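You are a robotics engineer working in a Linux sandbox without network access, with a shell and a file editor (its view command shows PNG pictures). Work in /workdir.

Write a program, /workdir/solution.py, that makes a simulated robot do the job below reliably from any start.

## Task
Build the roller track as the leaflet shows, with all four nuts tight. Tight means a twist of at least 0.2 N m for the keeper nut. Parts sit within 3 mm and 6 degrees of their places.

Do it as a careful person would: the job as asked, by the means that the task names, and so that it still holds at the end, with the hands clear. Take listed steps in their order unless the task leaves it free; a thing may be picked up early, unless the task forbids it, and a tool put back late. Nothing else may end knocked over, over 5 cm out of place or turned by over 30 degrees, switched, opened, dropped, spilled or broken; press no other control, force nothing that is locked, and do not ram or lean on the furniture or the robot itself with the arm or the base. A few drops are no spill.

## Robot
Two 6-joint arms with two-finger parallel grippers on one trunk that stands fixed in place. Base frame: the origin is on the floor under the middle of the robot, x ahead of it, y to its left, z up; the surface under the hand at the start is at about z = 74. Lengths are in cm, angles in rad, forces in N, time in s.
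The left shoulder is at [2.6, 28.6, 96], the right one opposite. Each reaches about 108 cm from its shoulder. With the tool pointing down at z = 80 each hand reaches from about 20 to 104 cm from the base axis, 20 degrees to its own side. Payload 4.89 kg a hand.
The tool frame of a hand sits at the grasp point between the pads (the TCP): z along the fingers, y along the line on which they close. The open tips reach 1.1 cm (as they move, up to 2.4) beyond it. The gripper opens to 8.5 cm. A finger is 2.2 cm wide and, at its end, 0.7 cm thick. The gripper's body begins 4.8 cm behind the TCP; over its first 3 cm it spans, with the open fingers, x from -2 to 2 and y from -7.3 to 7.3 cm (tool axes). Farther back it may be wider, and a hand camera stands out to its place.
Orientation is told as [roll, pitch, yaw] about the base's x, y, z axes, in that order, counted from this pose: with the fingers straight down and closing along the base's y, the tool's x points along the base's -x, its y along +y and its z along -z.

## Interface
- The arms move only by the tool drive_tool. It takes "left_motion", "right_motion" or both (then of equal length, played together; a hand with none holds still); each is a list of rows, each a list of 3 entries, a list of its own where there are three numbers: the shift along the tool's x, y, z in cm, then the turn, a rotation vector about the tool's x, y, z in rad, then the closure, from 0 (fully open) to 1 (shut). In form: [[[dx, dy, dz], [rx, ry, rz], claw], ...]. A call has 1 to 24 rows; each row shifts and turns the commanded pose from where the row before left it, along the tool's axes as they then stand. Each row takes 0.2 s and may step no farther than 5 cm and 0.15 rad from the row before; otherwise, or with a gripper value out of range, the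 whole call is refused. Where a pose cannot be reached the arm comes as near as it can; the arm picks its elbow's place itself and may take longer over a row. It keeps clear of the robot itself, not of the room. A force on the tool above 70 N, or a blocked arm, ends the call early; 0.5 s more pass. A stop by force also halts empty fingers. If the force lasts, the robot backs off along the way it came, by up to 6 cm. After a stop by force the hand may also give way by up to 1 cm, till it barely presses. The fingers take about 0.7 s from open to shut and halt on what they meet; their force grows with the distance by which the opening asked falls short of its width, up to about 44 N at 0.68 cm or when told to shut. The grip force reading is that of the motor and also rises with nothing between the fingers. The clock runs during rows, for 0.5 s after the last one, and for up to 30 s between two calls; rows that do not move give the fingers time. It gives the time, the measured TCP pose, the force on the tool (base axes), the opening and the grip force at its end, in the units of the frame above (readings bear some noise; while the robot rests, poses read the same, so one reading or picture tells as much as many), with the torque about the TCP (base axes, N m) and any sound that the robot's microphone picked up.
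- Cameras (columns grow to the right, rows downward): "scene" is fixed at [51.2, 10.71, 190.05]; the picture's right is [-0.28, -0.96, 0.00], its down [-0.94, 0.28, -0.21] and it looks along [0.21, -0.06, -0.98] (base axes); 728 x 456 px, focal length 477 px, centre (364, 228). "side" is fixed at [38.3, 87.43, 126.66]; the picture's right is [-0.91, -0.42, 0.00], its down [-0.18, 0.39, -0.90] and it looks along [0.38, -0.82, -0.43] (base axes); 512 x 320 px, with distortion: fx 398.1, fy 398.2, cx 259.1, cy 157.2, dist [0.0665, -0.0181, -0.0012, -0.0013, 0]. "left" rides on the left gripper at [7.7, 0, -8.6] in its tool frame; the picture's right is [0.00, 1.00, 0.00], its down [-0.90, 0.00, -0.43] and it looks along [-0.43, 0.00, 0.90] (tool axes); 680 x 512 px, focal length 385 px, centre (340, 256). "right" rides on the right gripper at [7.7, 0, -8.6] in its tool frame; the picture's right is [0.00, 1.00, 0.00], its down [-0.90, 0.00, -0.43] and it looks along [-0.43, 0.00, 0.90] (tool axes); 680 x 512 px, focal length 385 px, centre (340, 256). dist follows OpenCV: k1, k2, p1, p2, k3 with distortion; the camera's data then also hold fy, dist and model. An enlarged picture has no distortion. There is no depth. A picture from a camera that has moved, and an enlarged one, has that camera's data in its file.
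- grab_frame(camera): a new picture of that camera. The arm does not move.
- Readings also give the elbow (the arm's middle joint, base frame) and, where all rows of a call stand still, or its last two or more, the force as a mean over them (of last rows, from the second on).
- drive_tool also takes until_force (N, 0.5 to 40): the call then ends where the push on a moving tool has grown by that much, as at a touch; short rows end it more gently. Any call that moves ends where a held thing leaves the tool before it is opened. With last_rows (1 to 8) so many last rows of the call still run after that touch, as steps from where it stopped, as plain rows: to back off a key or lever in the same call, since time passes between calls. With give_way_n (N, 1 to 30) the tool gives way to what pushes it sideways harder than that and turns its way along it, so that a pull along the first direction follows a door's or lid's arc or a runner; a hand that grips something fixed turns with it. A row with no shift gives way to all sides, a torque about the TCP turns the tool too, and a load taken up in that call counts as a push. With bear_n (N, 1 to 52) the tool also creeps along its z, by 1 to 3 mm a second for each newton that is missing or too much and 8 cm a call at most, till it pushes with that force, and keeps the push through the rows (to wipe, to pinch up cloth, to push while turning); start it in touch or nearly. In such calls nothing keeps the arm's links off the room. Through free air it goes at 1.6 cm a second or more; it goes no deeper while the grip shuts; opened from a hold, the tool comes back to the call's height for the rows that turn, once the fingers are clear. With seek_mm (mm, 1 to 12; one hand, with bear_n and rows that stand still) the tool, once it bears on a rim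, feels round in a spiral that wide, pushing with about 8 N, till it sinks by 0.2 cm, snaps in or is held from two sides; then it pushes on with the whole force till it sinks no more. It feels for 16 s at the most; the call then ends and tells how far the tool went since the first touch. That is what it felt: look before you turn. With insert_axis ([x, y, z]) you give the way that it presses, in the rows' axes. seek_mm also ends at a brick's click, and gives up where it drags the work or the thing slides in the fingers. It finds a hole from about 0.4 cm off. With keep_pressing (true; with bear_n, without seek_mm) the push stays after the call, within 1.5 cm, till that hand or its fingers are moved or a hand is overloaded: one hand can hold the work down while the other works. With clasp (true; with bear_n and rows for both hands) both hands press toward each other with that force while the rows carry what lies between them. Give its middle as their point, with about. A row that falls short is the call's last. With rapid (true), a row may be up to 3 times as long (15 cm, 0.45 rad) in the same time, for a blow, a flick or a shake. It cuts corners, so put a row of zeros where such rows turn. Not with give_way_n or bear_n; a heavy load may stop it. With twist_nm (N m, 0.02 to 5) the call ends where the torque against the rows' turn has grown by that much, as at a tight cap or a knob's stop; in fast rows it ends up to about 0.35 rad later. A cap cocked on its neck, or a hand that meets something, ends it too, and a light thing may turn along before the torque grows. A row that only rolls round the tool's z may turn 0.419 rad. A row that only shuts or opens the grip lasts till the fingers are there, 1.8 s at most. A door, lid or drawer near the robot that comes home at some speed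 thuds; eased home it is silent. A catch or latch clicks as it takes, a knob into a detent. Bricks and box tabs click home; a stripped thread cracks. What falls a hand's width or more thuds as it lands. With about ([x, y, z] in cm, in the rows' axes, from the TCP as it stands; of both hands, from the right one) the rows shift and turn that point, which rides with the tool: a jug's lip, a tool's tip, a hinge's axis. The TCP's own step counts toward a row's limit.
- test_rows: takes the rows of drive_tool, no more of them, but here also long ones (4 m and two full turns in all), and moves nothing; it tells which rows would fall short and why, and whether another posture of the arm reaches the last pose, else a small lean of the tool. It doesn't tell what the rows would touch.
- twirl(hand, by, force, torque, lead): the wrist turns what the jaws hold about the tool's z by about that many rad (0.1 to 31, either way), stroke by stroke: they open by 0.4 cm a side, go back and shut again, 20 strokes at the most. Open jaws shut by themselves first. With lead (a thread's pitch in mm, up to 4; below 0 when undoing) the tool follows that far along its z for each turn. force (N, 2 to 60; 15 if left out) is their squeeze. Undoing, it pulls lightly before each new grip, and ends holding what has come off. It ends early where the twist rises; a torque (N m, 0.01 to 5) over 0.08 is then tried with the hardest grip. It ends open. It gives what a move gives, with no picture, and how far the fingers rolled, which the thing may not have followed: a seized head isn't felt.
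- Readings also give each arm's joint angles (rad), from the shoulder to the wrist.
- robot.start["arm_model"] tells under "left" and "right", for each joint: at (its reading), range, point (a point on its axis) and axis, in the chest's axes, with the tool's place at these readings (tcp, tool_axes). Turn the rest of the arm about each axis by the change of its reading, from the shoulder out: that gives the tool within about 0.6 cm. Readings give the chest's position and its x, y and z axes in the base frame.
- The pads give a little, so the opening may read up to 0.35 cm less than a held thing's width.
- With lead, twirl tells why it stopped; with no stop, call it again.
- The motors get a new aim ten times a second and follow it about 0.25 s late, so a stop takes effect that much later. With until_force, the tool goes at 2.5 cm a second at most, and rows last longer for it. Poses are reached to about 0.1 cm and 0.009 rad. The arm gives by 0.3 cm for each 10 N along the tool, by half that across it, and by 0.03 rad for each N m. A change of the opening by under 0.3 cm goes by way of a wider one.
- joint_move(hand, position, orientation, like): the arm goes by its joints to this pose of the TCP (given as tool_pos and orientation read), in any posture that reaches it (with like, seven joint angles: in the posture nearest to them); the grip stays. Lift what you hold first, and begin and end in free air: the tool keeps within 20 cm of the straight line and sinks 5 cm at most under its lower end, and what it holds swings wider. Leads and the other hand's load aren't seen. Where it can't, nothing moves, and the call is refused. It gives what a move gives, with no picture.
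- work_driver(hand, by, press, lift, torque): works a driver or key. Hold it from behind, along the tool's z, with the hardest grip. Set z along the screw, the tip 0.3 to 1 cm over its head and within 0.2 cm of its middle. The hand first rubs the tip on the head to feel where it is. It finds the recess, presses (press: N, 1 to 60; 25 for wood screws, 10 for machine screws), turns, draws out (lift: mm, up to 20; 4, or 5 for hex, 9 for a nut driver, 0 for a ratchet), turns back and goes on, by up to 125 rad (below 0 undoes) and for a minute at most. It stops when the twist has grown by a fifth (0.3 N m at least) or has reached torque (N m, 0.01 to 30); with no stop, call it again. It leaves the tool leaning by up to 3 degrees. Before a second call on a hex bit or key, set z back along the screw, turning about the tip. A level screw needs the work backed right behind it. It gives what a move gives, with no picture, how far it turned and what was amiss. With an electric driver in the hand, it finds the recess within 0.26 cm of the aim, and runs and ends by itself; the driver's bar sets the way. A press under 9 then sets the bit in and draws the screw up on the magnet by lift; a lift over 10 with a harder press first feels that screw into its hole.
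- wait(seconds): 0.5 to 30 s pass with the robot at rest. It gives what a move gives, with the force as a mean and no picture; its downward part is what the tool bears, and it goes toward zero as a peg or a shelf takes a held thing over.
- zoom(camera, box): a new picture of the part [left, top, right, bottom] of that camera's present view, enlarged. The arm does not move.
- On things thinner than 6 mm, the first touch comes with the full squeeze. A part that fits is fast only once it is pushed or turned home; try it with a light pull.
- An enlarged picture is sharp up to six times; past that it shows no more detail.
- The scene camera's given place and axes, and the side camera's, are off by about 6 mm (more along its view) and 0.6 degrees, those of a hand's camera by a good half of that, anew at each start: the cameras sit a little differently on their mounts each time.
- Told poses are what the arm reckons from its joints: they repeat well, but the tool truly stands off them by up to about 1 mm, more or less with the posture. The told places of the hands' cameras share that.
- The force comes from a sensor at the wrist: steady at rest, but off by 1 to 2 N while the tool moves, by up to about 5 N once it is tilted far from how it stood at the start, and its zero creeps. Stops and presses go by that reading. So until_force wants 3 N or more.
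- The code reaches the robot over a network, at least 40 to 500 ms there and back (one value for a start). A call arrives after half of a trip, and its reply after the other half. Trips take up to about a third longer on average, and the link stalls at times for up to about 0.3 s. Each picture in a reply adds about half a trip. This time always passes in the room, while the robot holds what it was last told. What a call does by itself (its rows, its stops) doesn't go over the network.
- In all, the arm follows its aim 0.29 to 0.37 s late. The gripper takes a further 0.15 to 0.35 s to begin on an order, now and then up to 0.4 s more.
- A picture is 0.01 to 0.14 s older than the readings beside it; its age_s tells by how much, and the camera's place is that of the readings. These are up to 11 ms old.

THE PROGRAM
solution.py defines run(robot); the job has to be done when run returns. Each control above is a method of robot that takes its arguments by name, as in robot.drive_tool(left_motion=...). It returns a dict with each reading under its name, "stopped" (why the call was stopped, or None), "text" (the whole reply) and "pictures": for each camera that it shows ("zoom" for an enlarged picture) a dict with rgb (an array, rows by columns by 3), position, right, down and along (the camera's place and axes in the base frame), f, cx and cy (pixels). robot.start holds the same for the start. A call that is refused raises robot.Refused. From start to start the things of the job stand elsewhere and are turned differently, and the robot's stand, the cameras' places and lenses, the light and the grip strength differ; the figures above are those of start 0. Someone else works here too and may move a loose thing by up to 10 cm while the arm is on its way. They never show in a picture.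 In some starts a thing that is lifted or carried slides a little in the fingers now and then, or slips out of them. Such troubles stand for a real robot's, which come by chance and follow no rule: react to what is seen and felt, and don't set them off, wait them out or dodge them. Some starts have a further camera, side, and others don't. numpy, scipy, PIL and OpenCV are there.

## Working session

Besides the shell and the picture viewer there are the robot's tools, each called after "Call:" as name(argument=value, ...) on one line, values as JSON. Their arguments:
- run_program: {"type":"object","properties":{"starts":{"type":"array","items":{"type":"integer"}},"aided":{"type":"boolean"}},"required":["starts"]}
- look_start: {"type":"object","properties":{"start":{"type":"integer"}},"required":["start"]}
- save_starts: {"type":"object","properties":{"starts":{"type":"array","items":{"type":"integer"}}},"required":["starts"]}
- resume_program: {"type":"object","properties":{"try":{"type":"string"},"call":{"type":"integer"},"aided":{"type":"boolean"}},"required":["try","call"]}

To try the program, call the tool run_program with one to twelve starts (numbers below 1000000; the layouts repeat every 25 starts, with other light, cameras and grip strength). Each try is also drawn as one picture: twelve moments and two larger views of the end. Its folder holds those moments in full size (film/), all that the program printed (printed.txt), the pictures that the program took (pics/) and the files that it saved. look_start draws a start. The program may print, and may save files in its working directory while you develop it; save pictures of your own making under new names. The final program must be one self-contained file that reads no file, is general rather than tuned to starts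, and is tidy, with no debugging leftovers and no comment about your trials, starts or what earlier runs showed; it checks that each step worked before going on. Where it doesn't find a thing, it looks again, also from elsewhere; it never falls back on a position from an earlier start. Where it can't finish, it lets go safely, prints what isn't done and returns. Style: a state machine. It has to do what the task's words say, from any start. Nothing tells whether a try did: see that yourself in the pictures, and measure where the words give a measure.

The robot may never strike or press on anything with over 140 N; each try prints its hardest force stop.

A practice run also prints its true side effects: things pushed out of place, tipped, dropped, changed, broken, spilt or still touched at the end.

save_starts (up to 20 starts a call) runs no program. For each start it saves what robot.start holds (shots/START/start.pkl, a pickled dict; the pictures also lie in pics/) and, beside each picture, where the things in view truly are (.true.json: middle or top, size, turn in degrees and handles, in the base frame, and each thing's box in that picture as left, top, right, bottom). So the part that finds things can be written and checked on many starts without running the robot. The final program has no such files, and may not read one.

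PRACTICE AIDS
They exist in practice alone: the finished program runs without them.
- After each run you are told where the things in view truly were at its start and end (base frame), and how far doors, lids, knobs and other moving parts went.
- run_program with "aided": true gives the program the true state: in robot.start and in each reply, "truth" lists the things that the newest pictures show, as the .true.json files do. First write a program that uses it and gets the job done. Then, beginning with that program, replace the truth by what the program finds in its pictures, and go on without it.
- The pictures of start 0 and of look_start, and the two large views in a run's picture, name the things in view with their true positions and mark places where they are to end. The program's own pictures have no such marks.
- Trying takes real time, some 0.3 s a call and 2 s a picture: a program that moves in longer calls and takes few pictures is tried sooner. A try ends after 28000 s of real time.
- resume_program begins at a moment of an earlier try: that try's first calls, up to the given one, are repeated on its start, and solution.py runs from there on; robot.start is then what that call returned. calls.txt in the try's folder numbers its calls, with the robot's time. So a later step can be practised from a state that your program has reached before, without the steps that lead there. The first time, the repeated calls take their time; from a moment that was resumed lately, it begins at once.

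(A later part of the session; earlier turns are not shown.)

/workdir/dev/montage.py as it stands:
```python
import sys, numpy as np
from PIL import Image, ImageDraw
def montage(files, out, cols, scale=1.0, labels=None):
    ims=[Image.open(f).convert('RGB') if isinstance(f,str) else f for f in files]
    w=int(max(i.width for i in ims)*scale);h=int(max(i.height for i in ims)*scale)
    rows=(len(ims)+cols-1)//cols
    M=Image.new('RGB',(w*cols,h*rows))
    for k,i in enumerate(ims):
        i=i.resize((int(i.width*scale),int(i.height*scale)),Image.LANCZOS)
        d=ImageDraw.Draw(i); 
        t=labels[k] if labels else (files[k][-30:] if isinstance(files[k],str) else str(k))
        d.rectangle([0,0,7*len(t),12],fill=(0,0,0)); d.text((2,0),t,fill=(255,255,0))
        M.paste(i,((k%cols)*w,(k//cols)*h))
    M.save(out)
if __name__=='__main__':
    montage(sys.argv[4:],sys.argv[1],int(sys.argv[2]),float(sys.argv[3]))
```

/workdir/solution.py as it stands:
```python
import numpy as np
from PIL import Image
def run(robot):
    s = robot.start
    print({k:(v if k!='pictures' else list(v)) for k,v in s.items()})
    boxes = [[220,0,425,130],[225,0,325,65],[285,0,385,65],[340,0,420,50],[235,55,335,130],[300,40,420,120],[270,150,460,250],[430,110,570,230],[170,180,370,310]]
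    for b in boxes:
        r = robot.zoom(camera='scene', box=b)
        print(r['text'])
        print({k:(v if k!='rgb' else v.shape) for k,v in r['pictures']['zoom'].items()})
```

View /workdir/dev/m1.png

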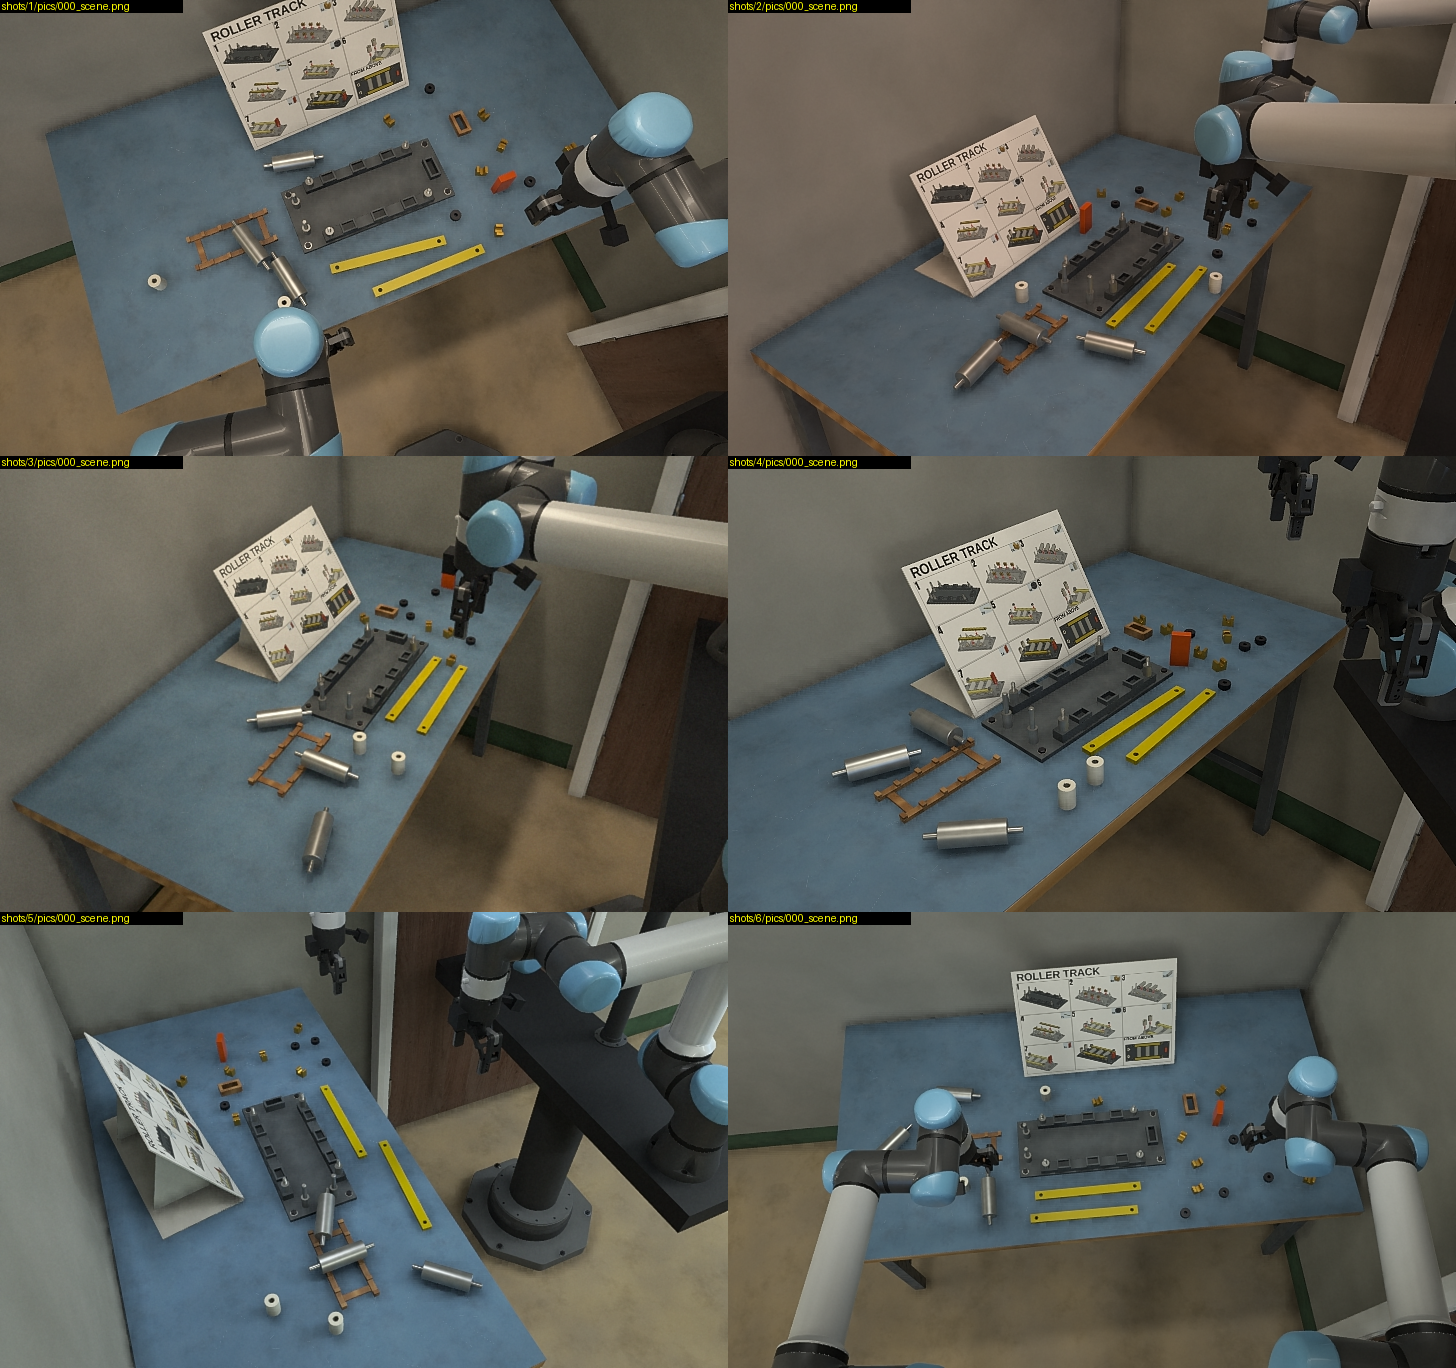

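View /workdir/dev/m2.png

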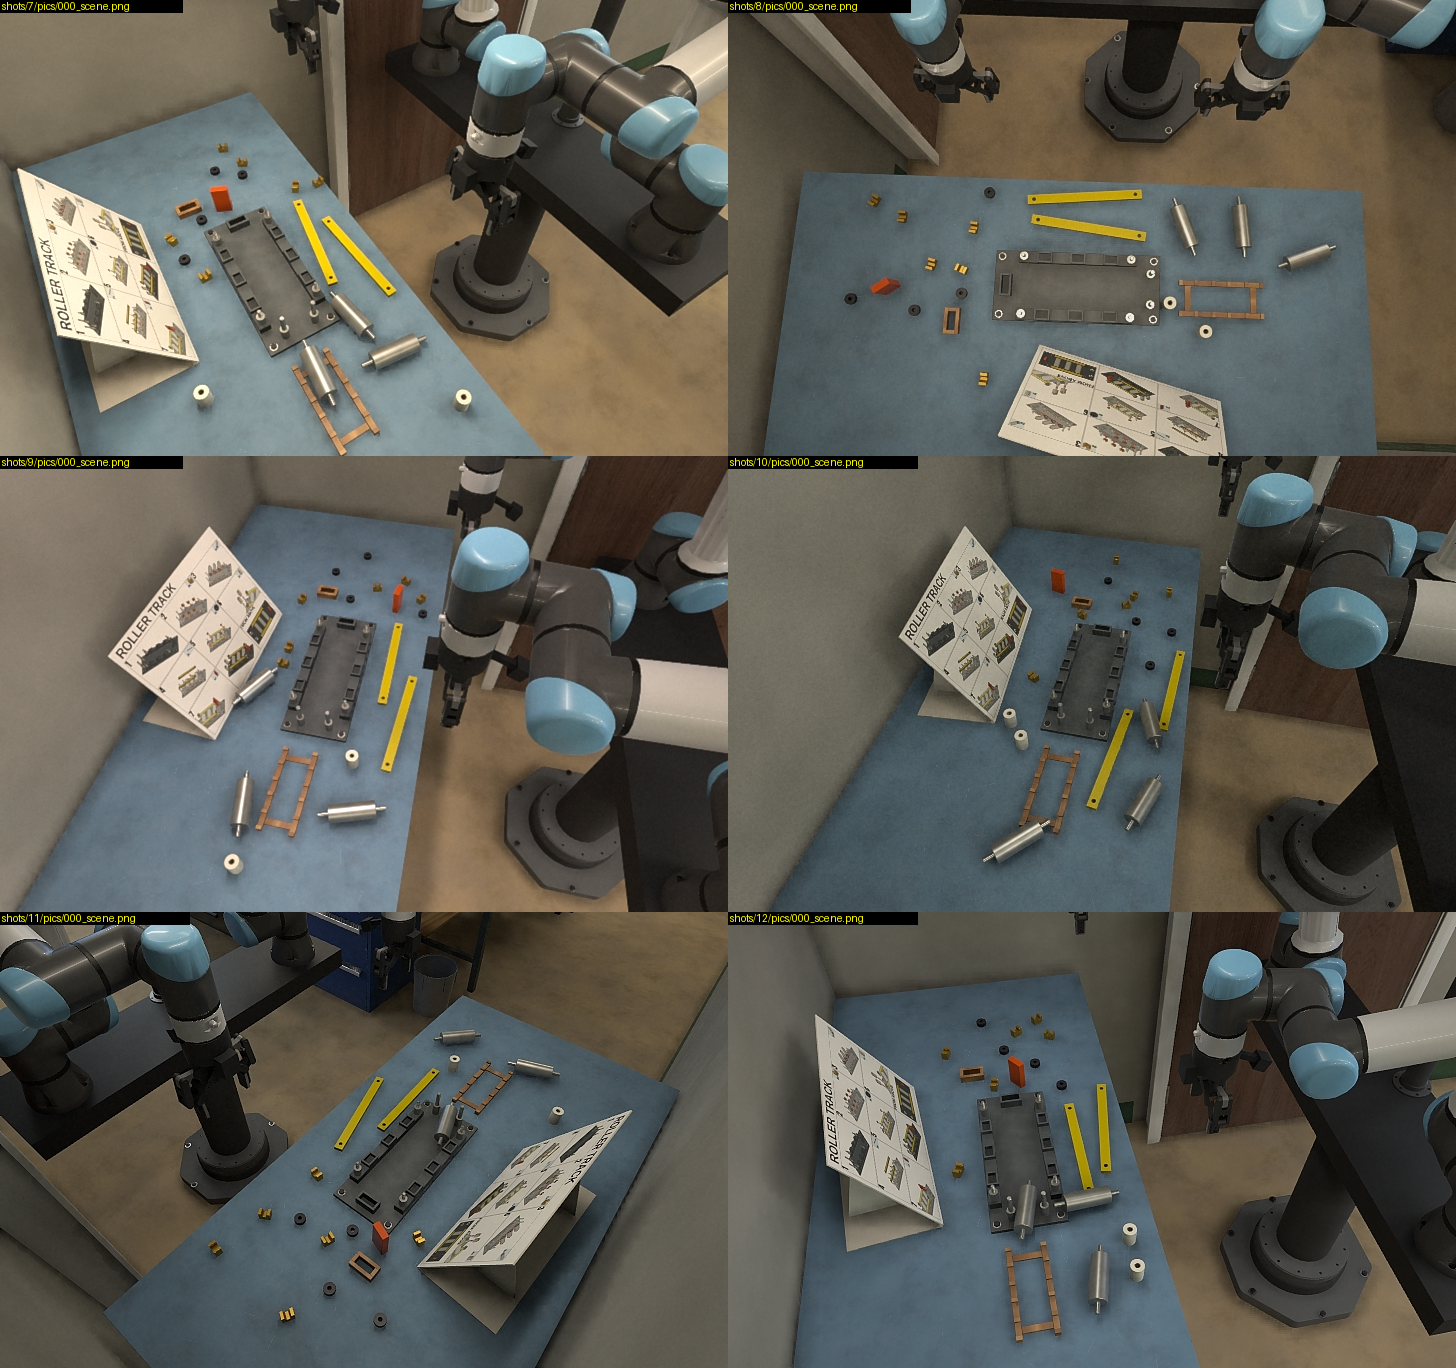

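View /workdir/dev/m3.png

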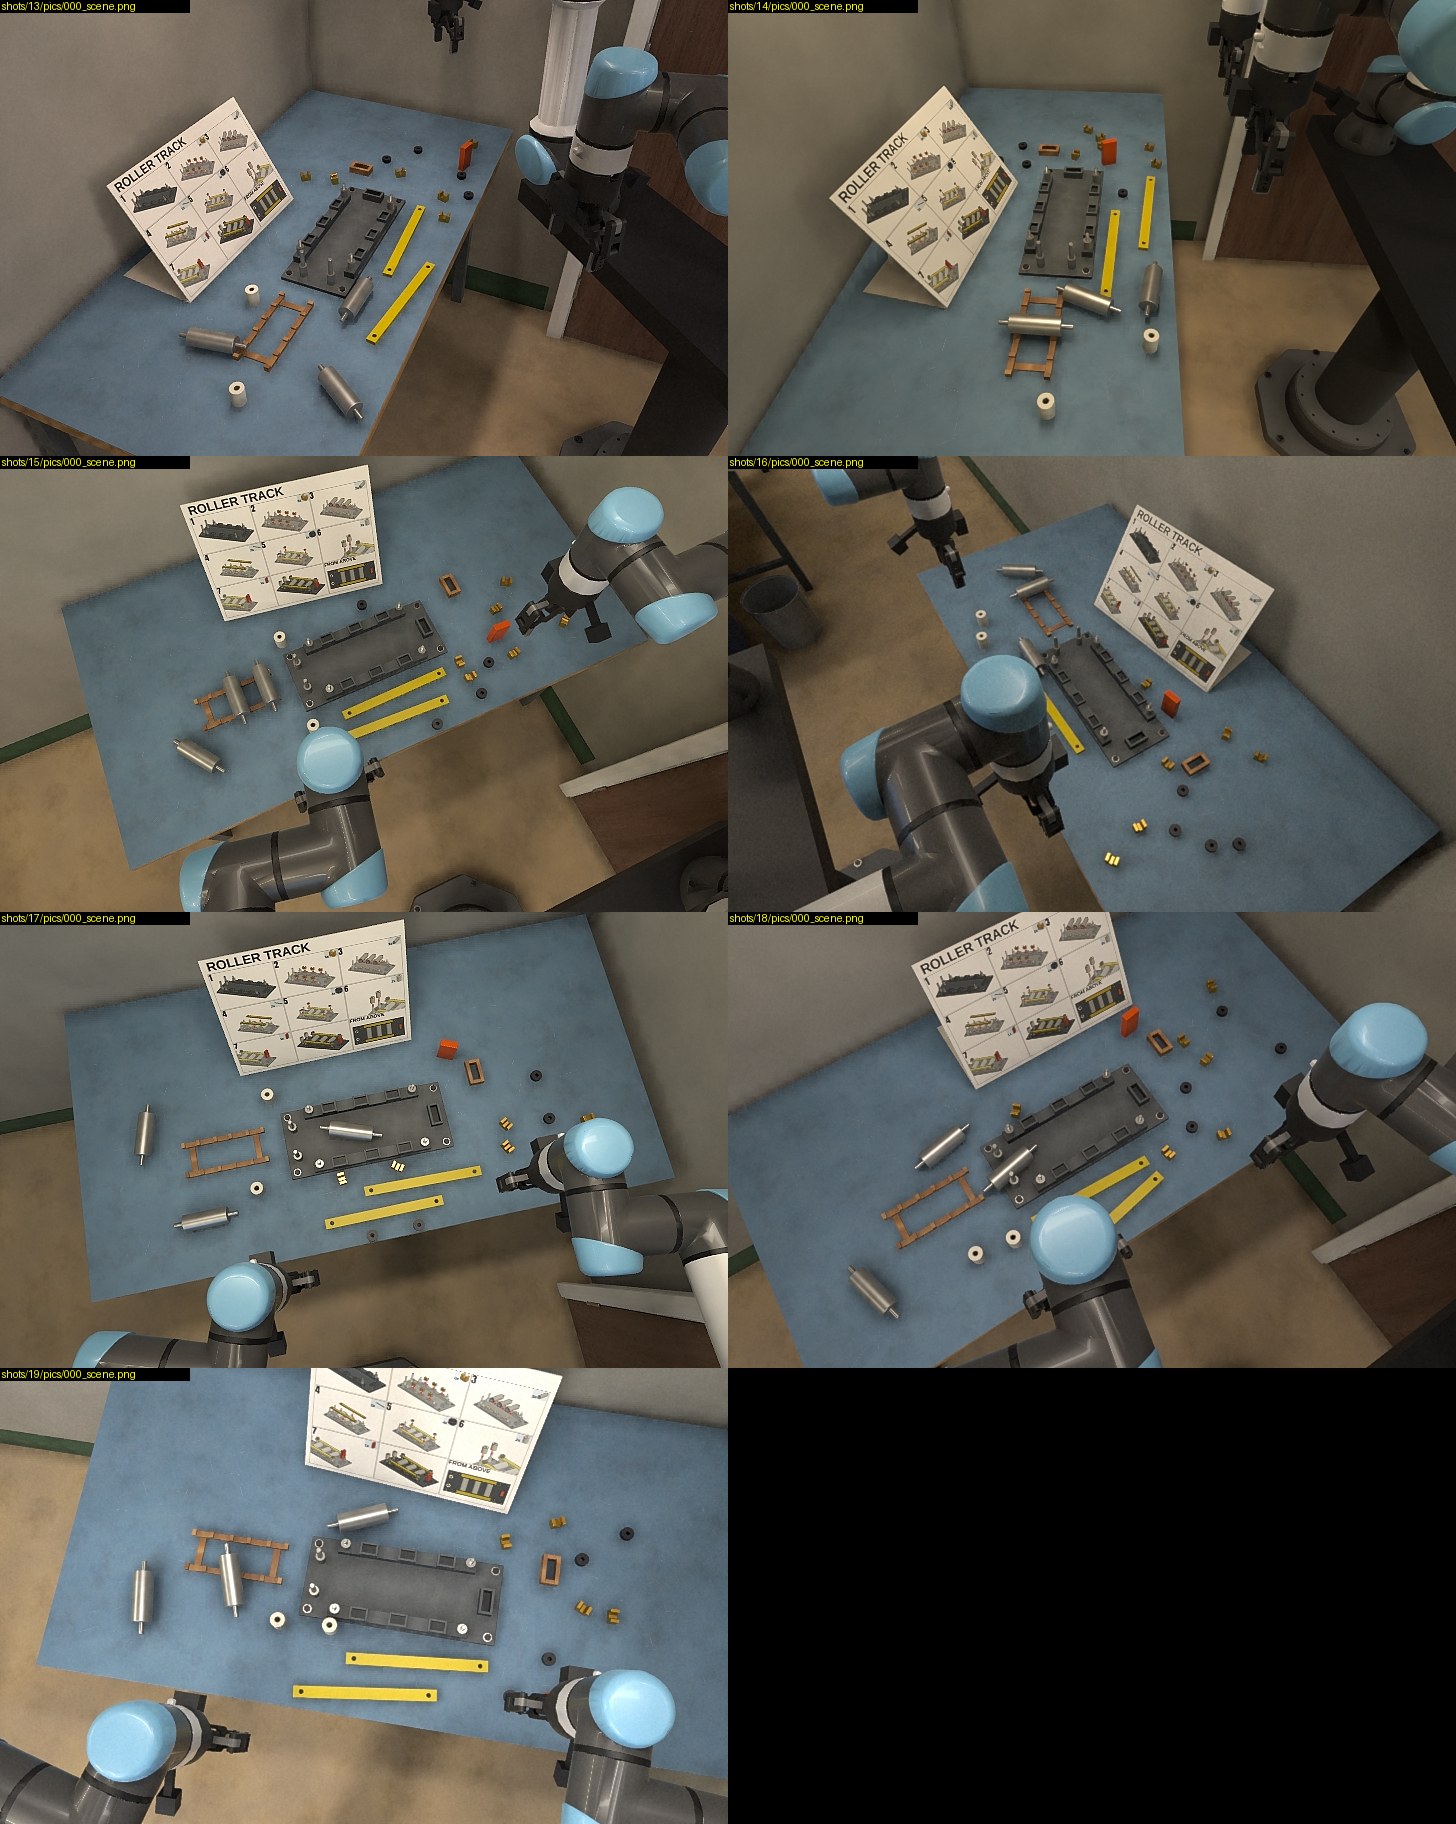

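```bash
cd /workdir; python3 - <<'EOF'
import pickle,json
import numpy as np
for i in range(20):
    al={}
    for c in ['scene','left','right','side']:
        try:t=json.load(open(f'shots/{i}/pics/000_{c}.true.json'))['things']
        except: continue
        for x in t: al[(x['name'],tuple(x['centre']))]=x
    print('---',i,len(al))
    names=sorted(set(k[0] for k in al))
    for n in names:
        print('  ',n[:8],' '.join('(%g %g %g y%d%s)'%(*x['centre'],x['yaw'],' T%d'%x['tilt'] if x['tilt'] else '') for k,x in al.items() if k[0]==n), set(tuple(x['size']) for k,x in al.items() if k[0]==n) if i<3 else '')
EOF
```

```text
--- 0 16
   bearing  (83.3 -38.3 75.1 y-164) (69.1 -29.4 75.1 y-44) (89.8 -23.5 75.1 y-9) (70.7 -38.3 75.1 y-17) (77.9 -46.4 75.1 y50) (89.2 -36.6 75.1 y63) {(2.6, 1.6, 2.2)}
   guide ro (70.6 26.2 76 y70) (62.6 13.7 76 y169) {(2.8, 2.8, 4.0)}
   keeper b (66.7 -7.4 74.5 y-62) (97.4 -8 74.5 y-99) {(27.0, 2.2, 1.0)}
   keeper n (80.3 -28.7 74.8 y-48) (84.4 -23.2 74.8 y75) {(2.6, 2.6, 1.5)}
   length s (75.6 -29.2 77.7 y-175) {(1.6, 4.0, 7.5)}
   track ro (73.1 14.2 75.9 y168) (86.5 32.9 76.7 y-90 T2) (84.5 44.6 75.9 y-107) {(3.8, 14.4, 3.8)}
--- 1 16
   bearing  (84.1 -39.8 75.1 y131) (100.6 -17 75.1 y-163) (80.1 -32.2 75.1 y-114) (65.1 -29.3 75.1 y-23) (77.3 -54.7 75.1 y-83) (93.4 -39.4 75.1 y16) {(2.6, 1.6, 2.2)}
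   guide ro (67.6 21.7 76 y122) (82.7 46.1 76 y-148) {(2.8, 2.8, 4.0)}
   keeper b (62.8 -10.7 74.5 y-90) (69.6 -3.6 74.5 y-97) {(27.0, 2.2, 1.0)}
   keeper n (73.3 -41.7 74.8 y-2) (68.4 -45.1 74.8 y126) {(2.6, 2.6, 1.5)}
   length s (74.7 -34.6 77.7 y-179) {(1.6, 4.0, 7.5)}
   track ro (82.9 24.3 76.7 y-74 T10) (98.9 8.4 75.9 y-12) (72.7 19.1 75.9 y-79 T146) {(3.8, 14.4, 3.8)}
--- 2 16
   bearing  (69.4 -45.3 75.1 y145) (88.2 -37.3 75.1 y82) (87 -27.5 75.1 y73) (79.2 -47.7 75.1 y75) (107.5 -26.3 75.1 y35) (69.8 -28.6 75.1 y-84) {(2.6, 1.6, 2.2)}
   guide ro (61.7 -4.4 76 y89) (95.2 23.2 76 y121) {(2.8, 2.8, 4.0)}
   keeper b (66.8 3.5 74.5 y-88) (73.9 6.7 74.5 y90) {(27.0, 2.2, 1.0)}
   keeper n (99.8 -34.4 74.8 y118) (100.9 -23.4 74.8 y9) {(2.6, 2.6, 1.5)}
   length s (100.5 -8.6 77.7 y7) {(1.6, 4.0, 7.5)}
   track ro (69.8 26.1 75.9 y-74) (86.5 32.9 76.7 y-90 T2) (87.5 44.8 76.1 y94 T90) {(3.8, 14.4, 3.8)}
--- 3 16
   bearing  (97.2 -21.6 75.1 y149) (80 -26 75.1 y112) (72.8 -37.8 75.1 y1) (69 -14.1 75.1 y-95) (76 -42.3 75.1 y-160) (74.1 -25.5 75.1 y-115) 
   guide ro (65.6 25.5 76 y-142) (75.2 23.8 76 y179) 
   keeper b (65.5 0 74.5 y-90) (73 -0.6 74.5 y-92) 
   keeper n (91.1 -34.4 74.8 y71) (85.3 -44.3 74.8 y44) 
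   length s (83.7 -50.2 77.7 y90) 
   track ro (95 24.2 75.9 y-51 T56) (78.1 32.9 76.3 y-88 T12) (70.5 49.1 75.9 y-162) 
--- 4 16
   bearing  (38.1 -62.6 75.1 y23) (52.6 -83.6 75.1 y28) (46.7 -79.1 75.1 y26) (31.6 -82.4 75.1 y-15) (41.1 -67.9 75.1 y-34) (33.7 -74.6 75.1 y-92) 
   guide ro (66.1 -29.4 76 y99) (70.8 -24 76 y-147) 
   keeper b (50.9 -43.4 74.5 y-132) (57.5 -45.4 74.5 y-137) 
   keeper n (38.8 -55.2 74.8 y-180) (30.8 -70.4 74.8 y-154) 
   length s (46.2 -65.1 77.7 y-100) 
   track ro (93.9 -42.9 75.9 y50) (102 -33.5 75.9 y-68) (84.5 -16.8 75.9 y-87) 
--- 5 16
   bearing  (104.8 -35.4 75.1 y-138) (81.5 -36.9 75.1 y-91) (91.9 -34.3 75.1 y-47) (95.3 -15.6 75.1 y84) (74 -26.2 75.1 y118) (68.2 -45 75.1 y-138) 
   guide ro (102.8 37.1 76 y37) (93 45.5 76 y-10) 
   keeper b (65.4 19.3 74.5 y86) (70.6 -5.2 74.5 y-91) 
   keeper n (65.6 -37.7 74.8 y86) (96.6 -21.8 74.8 y116) 
   length s (91.6 -41.7 77.7 y-20) 
   track ro (86 22.2 76.6 y-26 T4) (86.5 32.9 76.7 y-90 T2) (68.7 45.2 75.9 y-132) 
--- 6 16
   bearing  (68.9 -59.7 75.1 y-115) (69.2 -30.8 75.1 y107) (76.2 -31.9 75.1 y107) (84 -29.1 75.1 y143) (96.8 -8 75.1 y-76) (96.8 -41.9 75.1 y-53) 
   guide ro (100.1 5.7 76 y78) (76 28.2 76 y62) 
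   keeper b (65.6 -1.5 74.5 y-91) (71.7 -3.1 74.5 y-90) 
   keeper n (70.6 -49.5 74.8 y-9) (67.6 -37.4 74.8 y-21) 
   length s (88.7 -39.2 77.7 y77) 
   track ro (71.9 22 75.9 y-89) (102.6 30.3 75.9 y170) (89.3 46.8 75.9 y-134 T79) 
--- 7 16
   bearing  (77.5 -45.1 75.1 y158) (75.3 -36.7 75.1 y151) (67.3 -20.7 75.1 y57) (97.2 -6.3 75.1 y-173) (100.3 -20.3 75.1 y110) (61.5 -19.1 75.1 y-175) 
   guide ro (107.2 20.2 76 y124) (66.7 46.5 76 y-47) 
   keeper b (64.9 6.1 74.5 y-86) (71.4 -3 74.5 y80) 
   keeper n (77.2 -32.2 74.8 y-1) (99.6 -13.2 74.8 y162) 
   length s (85.6 -24 77.7 y66) 
   track ro (74.6 19.9 75.9 y-172 T101) (86.7 27.4 76.2 y-5 T4) (71.7 31.5 75.9 y83) 
--- 8 16
   bearing  (70 -61.6 75.1 y-2) (72 -44.7 75.1 y-7) (105.9 -39.8 75.1 y175) (80.9 -53.8 75.1 y166) (66.3 -68.6 75.1 y-26) (81.7 -46.7 75.1 y-111) 
   guide ro (93.8 8.9 76 y-28) (87.8 0.9 76 y-22) 
   keeper b (63.5 -19.1 74.5 y-85) (71 -17.9 74.5 y-97) 
   keeper n (91.5 -56.7 74.8 y-110) (89.5 -71.5 74.8 y-180) 
   length s (86.6 -62.7 77.7 y35) 
   track ro (69.6 17.6 75.9 y-85) (70.1 4.4 75.9 y110) (76.2 32.5 75.9 y-159) 
--- 9 16
   bearing  (98.1 0.1 75.1 y173) (71.6 -37.5 75.1 y-27) (100 -23.6 75.1 y75) (79.5 -33 75.1 y15) (66.1 -30.8 75.1 y-122) (98.3 -5.3 75.1 y85) 
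   guide ro (74.4 23.7 76 y3) (92 50.4 76 y-15) 
   keeper b (65.5 10.8 74.5 y-95) (70.8 -6.7 74.5 y-90) 
   keeper n (85.3 -46.4 74.8 y92) (86.3 -26.7 74.8 y-60) 
   length s (72.5 -26.6 77.7 y-11) 
   track ro (102.5 8.9 75.9 y151 T169) (71.8 35.3 75.9 y-72) (94.9 38.2 75.9 y-168 T61) 
--- 10 16
   bearing  (92.2 -27.6 75.1 y156) (68.2 -43.6 75.1 y93) (87.2 -57.2 75.1 y93) (99.1 -1.1 75.1 y-29) (78.5 -39.4 75.1 y-110) (80.2 -34.9 75.1 y-153) 
   guide ro (95.9 18.7 76 y-6) (100.3 13.4 76 y123) 
   keeper b (63.7 -5.2 74.5 y-95) (75.3 17.5 74.5 y-98) 
   keeper n (65.8 -25.6 74.8 y24) (70.2 -11.5 74.8 y-174) 
   length s (102.1 -38.3 77.7 y77) 
   track ro (66.8 27.9 75.9 y-21) (67.8 7.7 75.9 y19 T54) (89.6 41 75.9 y135 T11) 
--- 11 16
   bearing  (68.9 -32.4 75.1 y31) (83.7 -28.3 75.1 y-109) (66.8 -44.6 75.1 y170) (88.2 -44.9 75.1 y-120) (98.7 -16 75.1 y153) (70.7 -17.5 75.1 y170) 
   guide ro (106.8 34.3 76 y-79) (75.9 34.3 76 y-106) 
   keeper b (66 4.6 74.5 y105) (73.3 16.7 74.5 y-88) 
   keeper n (102.5 -34.5 74.8 y-4) (75.7 -28.4 74.8 y-14) 
   length s (93 -22.1 77.7 y68) 
   track ro (70.5 45.2 75.9 y-43) (86.5 13.5 76.9 y19 T1) (94.4 46.9 75.9 y-71) 
--- 12 16
   bearing  (98.6 2 75.1 y-117) (80.8 -42.1 75.1 y32) (88.4 -23 75.1 y-104) (74.7 -46.4 75.1 y30) (99.5 -36.8 75.1 y70) (72.3 -39.3 75.1 y150) 
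   guide ro (66.3 33.5 76 y-145) (65.8 25.4 76 y57) 
   keeper b (64.7 -5.3 74.5 y81) (71.5 0 74.5 y-90) 
   keeper n (89.6 -47.7 74.8 y-113) (77.5 -29.1 74.8 y143) 
   length s (82.5 -23.6 77.7 y-143) 
   track ro (72.6 15.5 76.4 y-83 T6) (73.7 33.8 75.9 y166) (85.4 16.1 76.9 y-14) 
--- 13 16
   bearing  (40.8 -76.2 75.1 y171) (65.5 -84.4 75.1 y174) (35 -61.8 75.1 y117) (58.6 -80.2 75.1 y-95) (38.7 -54 75.1 y138) (14.8 -81.9 75.1 y119) 
   guide ro (90.2 -44.2 76 y135) (98.8 -20.3 76 y140) 
   keeper b (60.2 -32 74.5 y37) (51.1 -50.5 74.5 y-132) 
   keeper n (28.5 -59.9 74.8 y-5) (31.1 -85.2 74.8 y34) 
   length s (22.5 -73.2 77.7 y119) 
   track ro (69.7 -35.1 75.9 y133) (100.6 -35 75.9 y-125) (81.2 -14 75.9 y13) 
--- 14 16
   bearing  (78.3 -40.7 75.1 y133) (83.2 -49.9 75.1 y157) (79.1 -45.4 75.1 y-148) (85.6 -36 75.1 y-110) (62.6 -33.3 75.1 y154) (64.4 -41.6 75.1 y-14) 
   guide ro (64.8 24.4 76 y-169) (82.1 38.2 76 y-162) 
   keeper b (73.4 0.5 74.5 y-92) (65.2 -14 74.5 y86) 
   keeper n (106.9 -31.9 74.8 y-115) (98.7 -30.5 74.8 y15) 
   length s (75.9 -34 77.7 y114) 
   track ro (64.6 11.7 75.9 y-8) (86.5 22.9 76.7 y-90 T2) (77.2 15.7 75.9 y-110 T56) 
--- 15 16
   bearing  (88.5 -42 75.1 y-122) (68.7 -20.7 75.1 y-89) (82.5 -35.5 75.1 y96) (69.8 -33.5 75.1 y-81) (73.3 -20.2 75.1 y-3) (72.3 -49.7 75.1 y127) 
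   guide ro (96.4 17.9 76 y120) (72.4 18.8 76 y32) 
   keeper b (66.8 0.3 74.5 y-93) (72.6 -2.2 74.5 y-89) 
   keeper n (97.7 -4.7 74.8 y36) (61.5 -8.1 74.8 y-109) 
   length s (75.7 -31.7 77.7 y178) 
   track ro (86.5 25.4 76.7 y-90 T2) (86.5 32.9 76.7 y-90 T2) (76.8 45.3 75.9 y-54) 
--- 16 16
   bearing  (107.4 -34.4 75.1 y-60) (87.9 -24.8 75.1 y103) (65.6 -36.1 75.1 y124) (104.6 -25.8 75.1 y-148) (74.3 -33.3 75.1 y-6) (96.5 -4 75.1 y11) 
   guide ro (66.2 30.1 76 y164) (69.2 37.5 76 y-47) 
   keeper b (63.4 6.4 74.5 y-92) (72.1 1.8 74.5 y-88) 
   keeper n (87.1 -31.7 74.8 y64) (90 -47 74.8 y101) 
   length s (96.8 -13.3 77.7 y12) 
   track ro (75.3 18.7 75.9 y179 T52) (86.9 49.8 75.9 y-124) (86.5 40.4 76.7 y-90 T2) 
--- 17 16
   bearing  (75 -15.2 75.1 y-126) (74.2 -40.9 75.1 y27) (79.5 -41.9 75.1 y-149) (74.8 -2.1 75.1 y-174) (76.8 -60.9 75.1 y94) (66.9 -46.8 75.1 y-56) 
   guide ro (76.3 16.7 76 y78) (97.2 10.8 76 y99) 
   keeper b (65.5 -10 74.5 y-90) (70.6 -20.1 74.5 y-92) 
   keeper n (61 -6.2 74.8 y-172) (78.8 -52.2 74.8 y-37) 
   length s (99.3 -32.4 77.7 y156) 
   track ro (84.9 -6.4 76.9 y-20) (72.1 29.2 75.9 y0) (94.2 40.3 75.9 y77) 
--- 18 16
   bearing  (96.1 8.2 75.1 y138) (84.1 -34.2 75.1 y-75) (70.3 -14 75.1 y11) (90.9 -32.9 75.1 y-176) (67.5 -26.4 75.1 y-105) (99.6 -47.4 75.1 y167) 
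   guide ro (71.6 22.4 76 y24) (72.7 30 76 y62) 
   keeper b (64.9 3.3 74.5 y-79) (72.2 4 74.5 y-93) 
   keeper n (77.5 -50.4 74.8 y91) (72.6 -21.8 74.8 y-69) 
   length s (100.3 -24.1 77.7 y-170) 
   track ro (84.6 15.8 76.9 y-168 T26) (77.2 50 75.9 y107) (96.9 25.4 75.9 y-169) 
--- 19 16
   bearing  (97.7 -28.7 75.1 y18) (86.2 -50.8 75.1 y1) (66.5 -55.5 75.1 y173) (103.3 -38.4 75.1 y-69) (86.9 -45 75.1 y-116) (65.4 -50.6 75.1 y-158) 
   guide ro (75.6 2.5 76 y132) (75 12.3 76 y76) 
   keeper b (64.2 -6.1 74.5 y-83) (71.6 -14.9 74.5 y96) 
   keeper n (76.1 -39.5 74.8 y136) (68 -33.1 74.8 y-88) 
   length s (67.9 -40.4 77.7 y89) 
   track ro (97.9 -0.2 75.9 y23) (81.3 22.7 76.6 y107 T10) (75.4 39 75.9 y100) 
```

```bash
cd /workdir; cat > dev/base.py <<'EOF'
import numpy as np, time, pickle
from scipy.spatial.transform import Rotation as Rot
DOWN = np.diag([-1.,1.,-1.])
def rv(v): return Rot.from_rotvec(v).as_matrix()
def tool_R(o): return Rot.from_euler('xyz', o).as_matrix() @ DOWN
def pose(r, h): return np.array(r[h+'_tool_pos'],float), tool_R(r[h+'_orientation'])
def rows_to(p0,R0,p1,R1,claw,step=4.0,turn=0.14):
    w = Rot.from_matrix(R0.T@R1).as_rotvec()
    n = max(1,int(np.ceil(max(np.linalg.norm(p1-p0)/step, np.linalg.norm(w)/turn))))
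    rows=[];R=R0
    for i in range(n):
        rows.append([(R.T@(p1-p0)/n).tolist(),(w/n).tolist(),claw]); R=R@rv(w/n)
    return rows
def ori(yaw=0,pitch=0,roll=0):
    return rv([0,0,yaw])@rv([0,-pitch,0])@rv([roll,0,0])@DOWN
class A:
    def __init__(s,robot):
        s.robot=robot; s.r=robot.start; s.claw={'left':0,'right':0}
    def move(s,h,p,R=None,claw=None,step=4.0,**kw):
        if claw is not None: s.claw[h]=claw
        p0,R0=pose(s.r,h)
        if R is None: R=R0
        rows=rows_to(p0,R0,np.array(p,float),R,s.claw[h],step)
        for i in range(0,len(rows),24):
            t=time.time()
            s.r=s.robot.drive_tool(**{h+'_motion':rows[i:i+24]},**kw)
        p1,R1=pose(s.r,h)
        print('move',h,np.round(p,2),'->',p1,'rot err',np.round(Rot.from_matrix(R1@R.T).as_rotvec(),3),'F',s.r[h+'_ft_force'],'op',s.r[h+'_opening'],s.r['stopped'],'clk',s.r['clock'],'real %.1f'%(time.time()-t),list(s.r['pictures']))
        return s.r
    def pic(s,h,name=None,box=None):
        t=time.time()
        r=s.robot.grab_frame(camera=h) if box is None else s.robot.zoom(camera=h,box=box)
        p=list(r['pictures'].values())[0]
        print('pic %.1f'%(time.time()-t), [k for k in r if k!='pictures'][:4])
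        if name: pickle.dump((p,{k:v for k,v in s.r.items() if k!='pictures'}),open(name+'.pkl','wb'))
        return p
EOF
cat > dev/e1.py <<'EOF'
def run(robot):
    a=A(robot)
    r=a.move('right',[80,-15,100]); print(r['text'])
    a.pic('right','a1')
    a.move('right',[85,-12,90]); a.pic('right','a2')
    a.pic('right','a2z',[227,100,453,270])
    a.move('right',[84,-5,86],ori(0,0.3)); a.pic('right','a3')
    a.move('right',[84,-5,86],ori(0,0.3),claw=0.5); a.pic('right','a4')
    a.move('right',[84,-5,86],ori(0,0.3),claw=1); a.pic('right','a5')
    a.move('right',[78,-5,86],ori(0,0.9),claw=0); a.pic('right','a6')
    for k in range(3):
        a.pic('right','a6z%d'%k,[100+160*k,100,260+160*k,220])
    a.move('right',[80,-14,86],ori(0,0.9),claw=0); a.pic('right','a7')
    a.move('right',[80,-14,96],ori(0,0.0),claw=0);
    p,R=pose(a.r,'right')
    r=robot.test_rows(right_motion=[[list(R.T@np.array([15,10,-16.])),[0,0,0],0]]); print(r)
    a.move('right',[80,-34,96],ori(0,0.0),claw=0); a.pic('right','a8')
    r=robot.wait(seconds=0.5); print(r['text'])
    a.move('left',[82,12,92],ori(0,0.0),claw=0); a.pic('left','b1')
    a.move('left',[80,8,88],ori(0,0.9),claw=0); a.pic('left','b2')
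EOF
cat dev/base.py dev/e1.py > solution.py
```

```text
(no output)
```

Call:
run_program(starts=[0])

```text
start 0: the program ran to its end; ended at 24 s after 27 calls; force stops 0; side effects: none; picture: runs/003_start0/film.png
truly, at the start (base frame, cm): bearing block middle [83.3, -38.3, 75.1], turned -164.0 degrees; bearing block middle [69.1, -29.4, 75.1], turned -44.0 degrees; bearing block middle [89.8, -23.5, 75.1], turned -9.0 degrees; bearing block middle [70.7, -38.3, 75.1], turned -17.0 degrees; bearing block middle [77.9, -46.4, 75.1], turned 50.0 degrees; bearing block middle [89.2, -36.6, 75.1], turned 63.0 degrees; track roller middle [73.1, 14.2, 75.9], turned 168.0 degrees; track roller middle [86.5, 32.9, 76.7], turned -90.0 degrees; track roller middle [84.5, 44.6, 75.9], turned -107.0 degrees; keeper bar middle [66.7, -7.4, 74.5], turned -62.0 degrees; guide roller middle [70.6, 26.2, 76.0], turned 70.0 degrees; keeper bar middle [97.4, -8.0, 74.5], turned -99.0 degrees; guide roller middle [62.6, 13.7, 76.0], turned 169.0 degrees; length stop middle [75.6, -29.2, 77.7], turned -175.0 degrees; keeper nut middle [80.3, -28.7, 74.8], turned -48.0 degrees; keeper nut middle [84.4, -23.2, 74.8], turned 75.0 degrees
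truly, at the end (base frame, cm): bearing block middle [83.3, -38.3, 75.1], turned -164.0 degrees; bearing block middle [69.1, -29.4, 75.1], turned -44.0 degrees; bearing block middle [89.8, -23.5, 75.1], turned -9.0 degrees; bearing block middle [70.7, -38.3, 75.1], turned -17.0 degrees; bearing block middle [77.9, -46.4, 75.1], turned 50.0 degrees; bearing block middle [89.2, -36.6, 75.1], turned 63.0 degrees; track roller middle [73.1, 14.2, 75.9], turned 168.0 degrees; track roller middle [86.5, 32.9, 76.7], turned -90.0 degrees; track roller middle [84.5, 44.6, 75.9], turned -107.0 degrees; keeper bar middle [66.7, -7.4, 74.5], turned -62.0 degrees; guide roller middle [70.6, 26.2, 76.0], turned 70.0 degrees; keeper bar middle [97.4, -8.0, 74.5], turned -99.0 degrees; guide roller middle [62.6, 13.7, 76.0], turned 169.0 degrees; length stop middle [75.6, -29.2, 77.7], turned -175.0 degrees; keeper nut middle [80.3, -28.7, 74.8], turned -48.0 degrees; keeper nut middle [84.4, -23.2, 74.8], turned 75.0 degrees
ove right [78 -5 86] -> [77.96 -5.05 86.02] rot err [ 0.002  0.001 -0.002] F [0.8, 1.0, -0.9] op 8.53 None clk 11.0 real 1.6 []
pic 1.3 ['stopped', 'text', 'taken']
pic 0.8 ['stopped', 'text', '4.25 times; it has an f, cx and cy of its own']
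pic 0.6 ['stopped', 'text', '4.25 times; it has an f, cx and cy of its own']
pic 0.8 ['stopped', 'text', '4.25 times; it has an f, cx and cy of its own']
move right [ 80 -14  86] -> [ 80.02 -13.93  86.01] rot err [ 0.001  0.001 -0.001] F [0.7, 1.3, -0.9] op 8.53 None clk 13.0 real 1.0 []
pic 0.9 ['stopped', 'text', 'taken']
move right [ 80 -14  96] -> [ 80.01 -13.96  96.  ] rot err [ 0.002 -0.005 -0.002] F [-0.1, -0.1, -0.6] op 8.53 None clk 15.3 real 1.6 []
{'stopped': None, 'text': 'right hand would fall short: row 1 (row 1: joint 3 at its end (1 is at the shoulder); short by 6.6 cm and 0.0 rad; no clear posture reaches the last pose from here; it does with the tool turned by [0.367, -0.367, 0.0] rad about the base axes)', 'right hand would fall short': 'row 1 (row 1: joint 3 at its end (1 is at the shoulder); short by 6.6 cm and 0.0 rad; no clear posture reaches the last pose from here; it does with the tool turned by [0.367, -0.367, 0.0] rad about the base axes)', 'pictures': {}}
move right [ 80 -34  96] -> [ 80.02 -34.07  96.09] rot err [-0.003  0.004 -0.002] F [0.5, 0.2, 0.2] op 8.53 None clk 17.7 real 1.8 []
pic 1.3 ['stopped', 'text', 'taken']
clock: 19.0
left_tool_pos: [53.74, 15.95, 106.69]
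left_orientation: [0.0, 0.0, 0.0]
left_ft_force: [0.3, 0.1, -0.3]
left_mean force: [0.2, 0.15, -0.19]
left_torque: [-0.01, 0.04, 0.01]
left_opening: 8.53
left_grasp_force: 0.1
left_joint angles: [0.251, 0.099, 0.0, 1.662, 1.761, 1.571, 0.25]
left_elbow: [9.9, 40.31, 138.29]
right_tool_pos: [80.04, -34.06, 96.07]
right_orientation: [-0.001, 0.007, -0.002]
right_ft_force: [-0.1, 0.2, -0.1]
right_mean force: [0.02, 0.26, -0.25]
right_torque: [-0.03, -0.01, 0.0]
right_opening: 8.53
right_grasp_force: 0.1
right_joint angles: [-0.073, 0.641, 0.0, 1.18, 1.815, 1.573, -0.073]
right_elbow: [31.4, -43.22, 130.09]
chest position: [0.01, -0.0, 96.01]
chest axes: [[1.0, 0.0, 0.0], [0.0, 1.0, 0.0], [0.0, 0.0, 1.0]]
move left [82 12 92] -> [81.96 11.98 92.08] rot err [0.    0.002 0.   ] F [0.0, 0.4, 0.3] op 8.53 None clk 21.6 real 1.9 []
pic 1.1 ['stopped', 'text', 'taken']
move left [80  8 88] -> [80.02  7.98 88.01] rot err [-0.    -0.002 -0.003] F [-1.8, -0.1, 0.4] op 8.53 None clk 24.0 real 1.9 []
pic 1.2 ['stopped', 'text', 'taken']
```

```bash
cd /workdir; ls runs/ runs/003*/ runs/003*/pics; cat runs/003*/printed.txt
```

```text
runs/:
002_start0
003_start0

runs/003_start0/:
a1.pkl
a2.pkl
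a2z.pkl
a3.pkl
a4.pkl
a5.pkl
a6.pkl
a6z0.pkl
a6z1.pkl
a6z2.pkl
a7.pkl
a8.pkl
b1.pkl
b2.pkl
calls.txt
film
film.png
pics
printed.txt
solution.py

runs/003_start0/pics:
000_left.json
000_left.png
000_right.json
000_right.png
000_scene.json
000_scene.png
000_side.json
000_side.png
002_right.json
002_right.png
004_right.json
004_right.png
005_zoom.json
005_zoom.png
008_right.json
008_right.png
010_right.json
010_right.png
012_right.json
012_right.png
015_right.json
015_right.png
016_zoom.json
016_zoom.png
017_zoom.json
017_zoom.png
018_zoom.json
018_zoom.png
020_right.json
020_right.png
025_right.json
025_right.png
028_left.json
028_left.png
031_left.json
031_left.png
move right [ 80 -15 100] -> [ 80.04 -14.94 100.04] rot err [-0.002  0.002  0.   ] F [0.0, -0.1, -0.3] op 8.53 None clk 2.2 real 1.4 []
clock: 2.2
left_tool_pos: [53.73, 15.95, 106.7]
left_orientation: [0.0, -0.001, 0.0]
left_ft_force: [-0.3, 0.6, 0.5]
left_torque: [-0.05, -0.05, 0.01]
left_opening: 8.53
left_grasp_force: 0.1
left_joint angles: [0.251, 0.099, 0.0, 1.662, 1.761, 1.571, 0.251]
left_elbow: [9.9, 40.31, 138.29]
right_tool_pos: [80.04, -14.94, 100.04]
right_orientation: [-0.002, 0.002, 0.0]
right_ft_force: [0.0, -0.1, -0.3]
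right_torque: [0.03, -0.02, -0.01]
right_opening: 8.53
right_grasp_force: 0.1
right_joint angles: [0.18, 0.74, 0.0, 0.911, 1.649, 1.573, 0.18]
right_elbow: [34.1, -36.2, 127.4]
right joints allow a turn about the tool's z of: [2.793, -3.142]
chest position: [0.01, 0.01, 96.01]
chest axes: [[1.0, 0.0001, 0.0], [-0.0001, 1.0, -0.0001], [0.0, 0.0001, 1.0]]
pic 1.1 ['stopped', 'text', 'taken']
move right [ 85 -12  90] -> [ 84.94 -12.01  90.05] rot err [0. 0. 0.] F [-0.5, 0.4, -0.2] op 8.53 None clk 3.7 real 1.6 []
pic 1.0 ['stopped', 'text', 'taken']
pic 0.8 ['stopped', 'text', '3.01 times; it has an f, cx and cy of its own']
move right [84 -5 86] -> [84.02 -4.98 85.97] rot err [ 0.002 -0.002  0.001] F [0.2, 0.2, -0.2] op 8.53 None clk 5.4 real 1.3 []
pic 1.3 ['stopped', 'text', 'taken']
move right [84 -5 86] -> [84.02 -5.   85.98] rot err [ 0.002 -0.004  0.001] F [0.4, 0.4, -0.1] op 4.24 None clk 7.2 real 1.2 []
pic 1.0 ['stopped', 'text', 'taken']
move right [84 -5 86] -> [84.04 -5.   86.  ] rot err [-0.002  0.003  0.001] F [0.5, 0.0, -0.2] op 0.0 None clk 9.0 real 1.7 []
pic 1.0 ['stopped', 'text', 'taken']
move right [78 -5 86] -> [77.96 -5.05 86.02] rot err [ 0.002  0.001 -0.002] F [0.8, 1.0, -0.9] op 8.53 None clk 11.0 real 1.6 []
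pic 1.3 ['stopped', 'text', 'taken']
pic 0.8 ['stopped', 'text', '4.25 times; it has an f, cx and cy of its own']
pic 0.6 ['stopped', 'text', '4.25 times; it has an f, cx and cy of its own']
pic 0.8 ['stopped', 'text', '4.25 times; it has an f, cx and cy of its own']
move right [ 80 -14  86] -> [ 80.02 -13.93  86.01] rot err [ 0.001  0.001 -0.001] F [0.7, 1.3, -0.9] op 8.53 None clk 13.0 real 1.0 []
pic 0.9 ['stopped', 'text', 'taken']
move right [ 80 -14  96] -> [ 80.01 -13.96  96.  ] rot err [ 0.002 -0.005 -0.002] F [-0.1, -0.1, -0.6] op 8.53 None clk 15.3 real 1.6 []
{'stopped': None, 'text': 'right hand would fall short: row 1 (row 1: joint 3 at its end (1 is at the shoulder); short by 6.6 cm and 0.0 rad; no clear posture reaches the last pose from here; it does with the tool turned by [0.367, -0.367, 0.0] rad about the base axes)', 'right hand would fall short': 'row 1 (row 1: joint 3 at its end (1 is at the shoulder); short by 6.6 cm and 0.0 rad; no clear posture reaches the last pose from here; it does with the tool turned by [0.367, -0.367, 0.0] rad about the base axes)', 'pictures': {}}
move right [ 80 -34  96] -> [ 80.02 -34.07  96.09] rot err [-0.003  0.004 -0.002] F [0.5, 0.2, 0.2] op 8.53 None clk 17.7 real 1.8 []
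pic 1.3 ['stopped', 'text', 'taken']
clock: 19.0
left_tool_pos: [53.74, 15.95, 106.69]
left_orientation: [0.0, 0.0, 0.0]
left_ft_force: [0.3, 0.1, -0.3]
left_mean force: [0.2, 0.15, -0.19]
left_torque: [-0.01, 0.04, 0.01]
left_opening: 8.53
left_grasp_force: 0.1
left_joint angles: [0.251, 0.099, 0.0, 1.662, 1.761, 1.571, 0.25]
left_elbow: [9.9, 40.31, 138.29]
right_tool_pos: [80.04, -34.06, 96.07]
right_orientation: [-0.001, 0.007, -0.002]
right_ft_force: [-0.1, 0.2, -0.1]
right_mean force: [0.02, 0.26, -0.25]
right_torque: [-0.03, -0.01, 0.0]
right_opening: 8.53
right_grasp_force: 0.1
right_joint angles: [-0.073, 0.641, 0.0, 1.18, 1.815, 1.573, -0.073]
right_elbow: [31.4, -43.22, 130.09]
chest position: [0.01, -0.0, 96.01]
chest axes: [[1.0, 0.0, 0.0], [0.0, 1.0, 0.0], [0.0, 0.0, 1.0]]
move left [82 12 92] -> [81.96 11.98 92.08] rot err [0.    0.002 0.   ] F [0.0, 0.4, 0.3] op 8.53 None clk 21.6 real 1.9 []
pic 1.1 ['stopped', 'text', 'taken']
move left [80  8 88] -> [80.02  7.98 88.01] rot err [-0.    -0.002 -0.003] F [-1.8, -0.1, 0.4] op 8.53 None clk 24.0 real 1.9 []
pic 1.2 ['stopped', 'text', 'taken']
```

```bash
cd /workdir; P=runs/003_start0/pics; python3 dev/montage.py dev/m1.png 2 1 $P/002_right.png $P/004_right.png $P/005_zoom.png $P/008_right.png $P/010_right.png $P/012_right.png;  python3 dev/montage.py dev/m2.png 2 1 $P/015_right.png $P/017_zoom.png $P/020_right.png $P/025_right.png $P/028_left.png $P/031_left.png; cat runs/003_start0/calls.txt
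```

```text
1 2.2 s drive_tool
2 2.3 s grab_frame
3 3.7 s drive_tool
4 3.8 s grab_frame
5 4.0 s zoom
6 5.4 s drive_tool
7 5.5 s grab_frame
8 7.2 s drive_tool
9 7.4 s grab_frame
10 9.0 s drive_tool
11 9.1 s grab_frame
12 11.0 s drive_tool
13 11.1 s grab_frame
14 11.2 s zoom
15 11.4 s zoom
16 11.6 s zoom
17 13.0 s drive_tool
18 13.1 s grab_frame
19 15.3 s drive_tool
20 15.4 s test_rows
21 17.7 s drive_tool
22 17.8 s grab_frame
23 19.0 s wait
24 21.6 s drive_tool
25 21.7 s grab_frame
26 24.0 s drive_tool
27 24.1 s grab_frame
```

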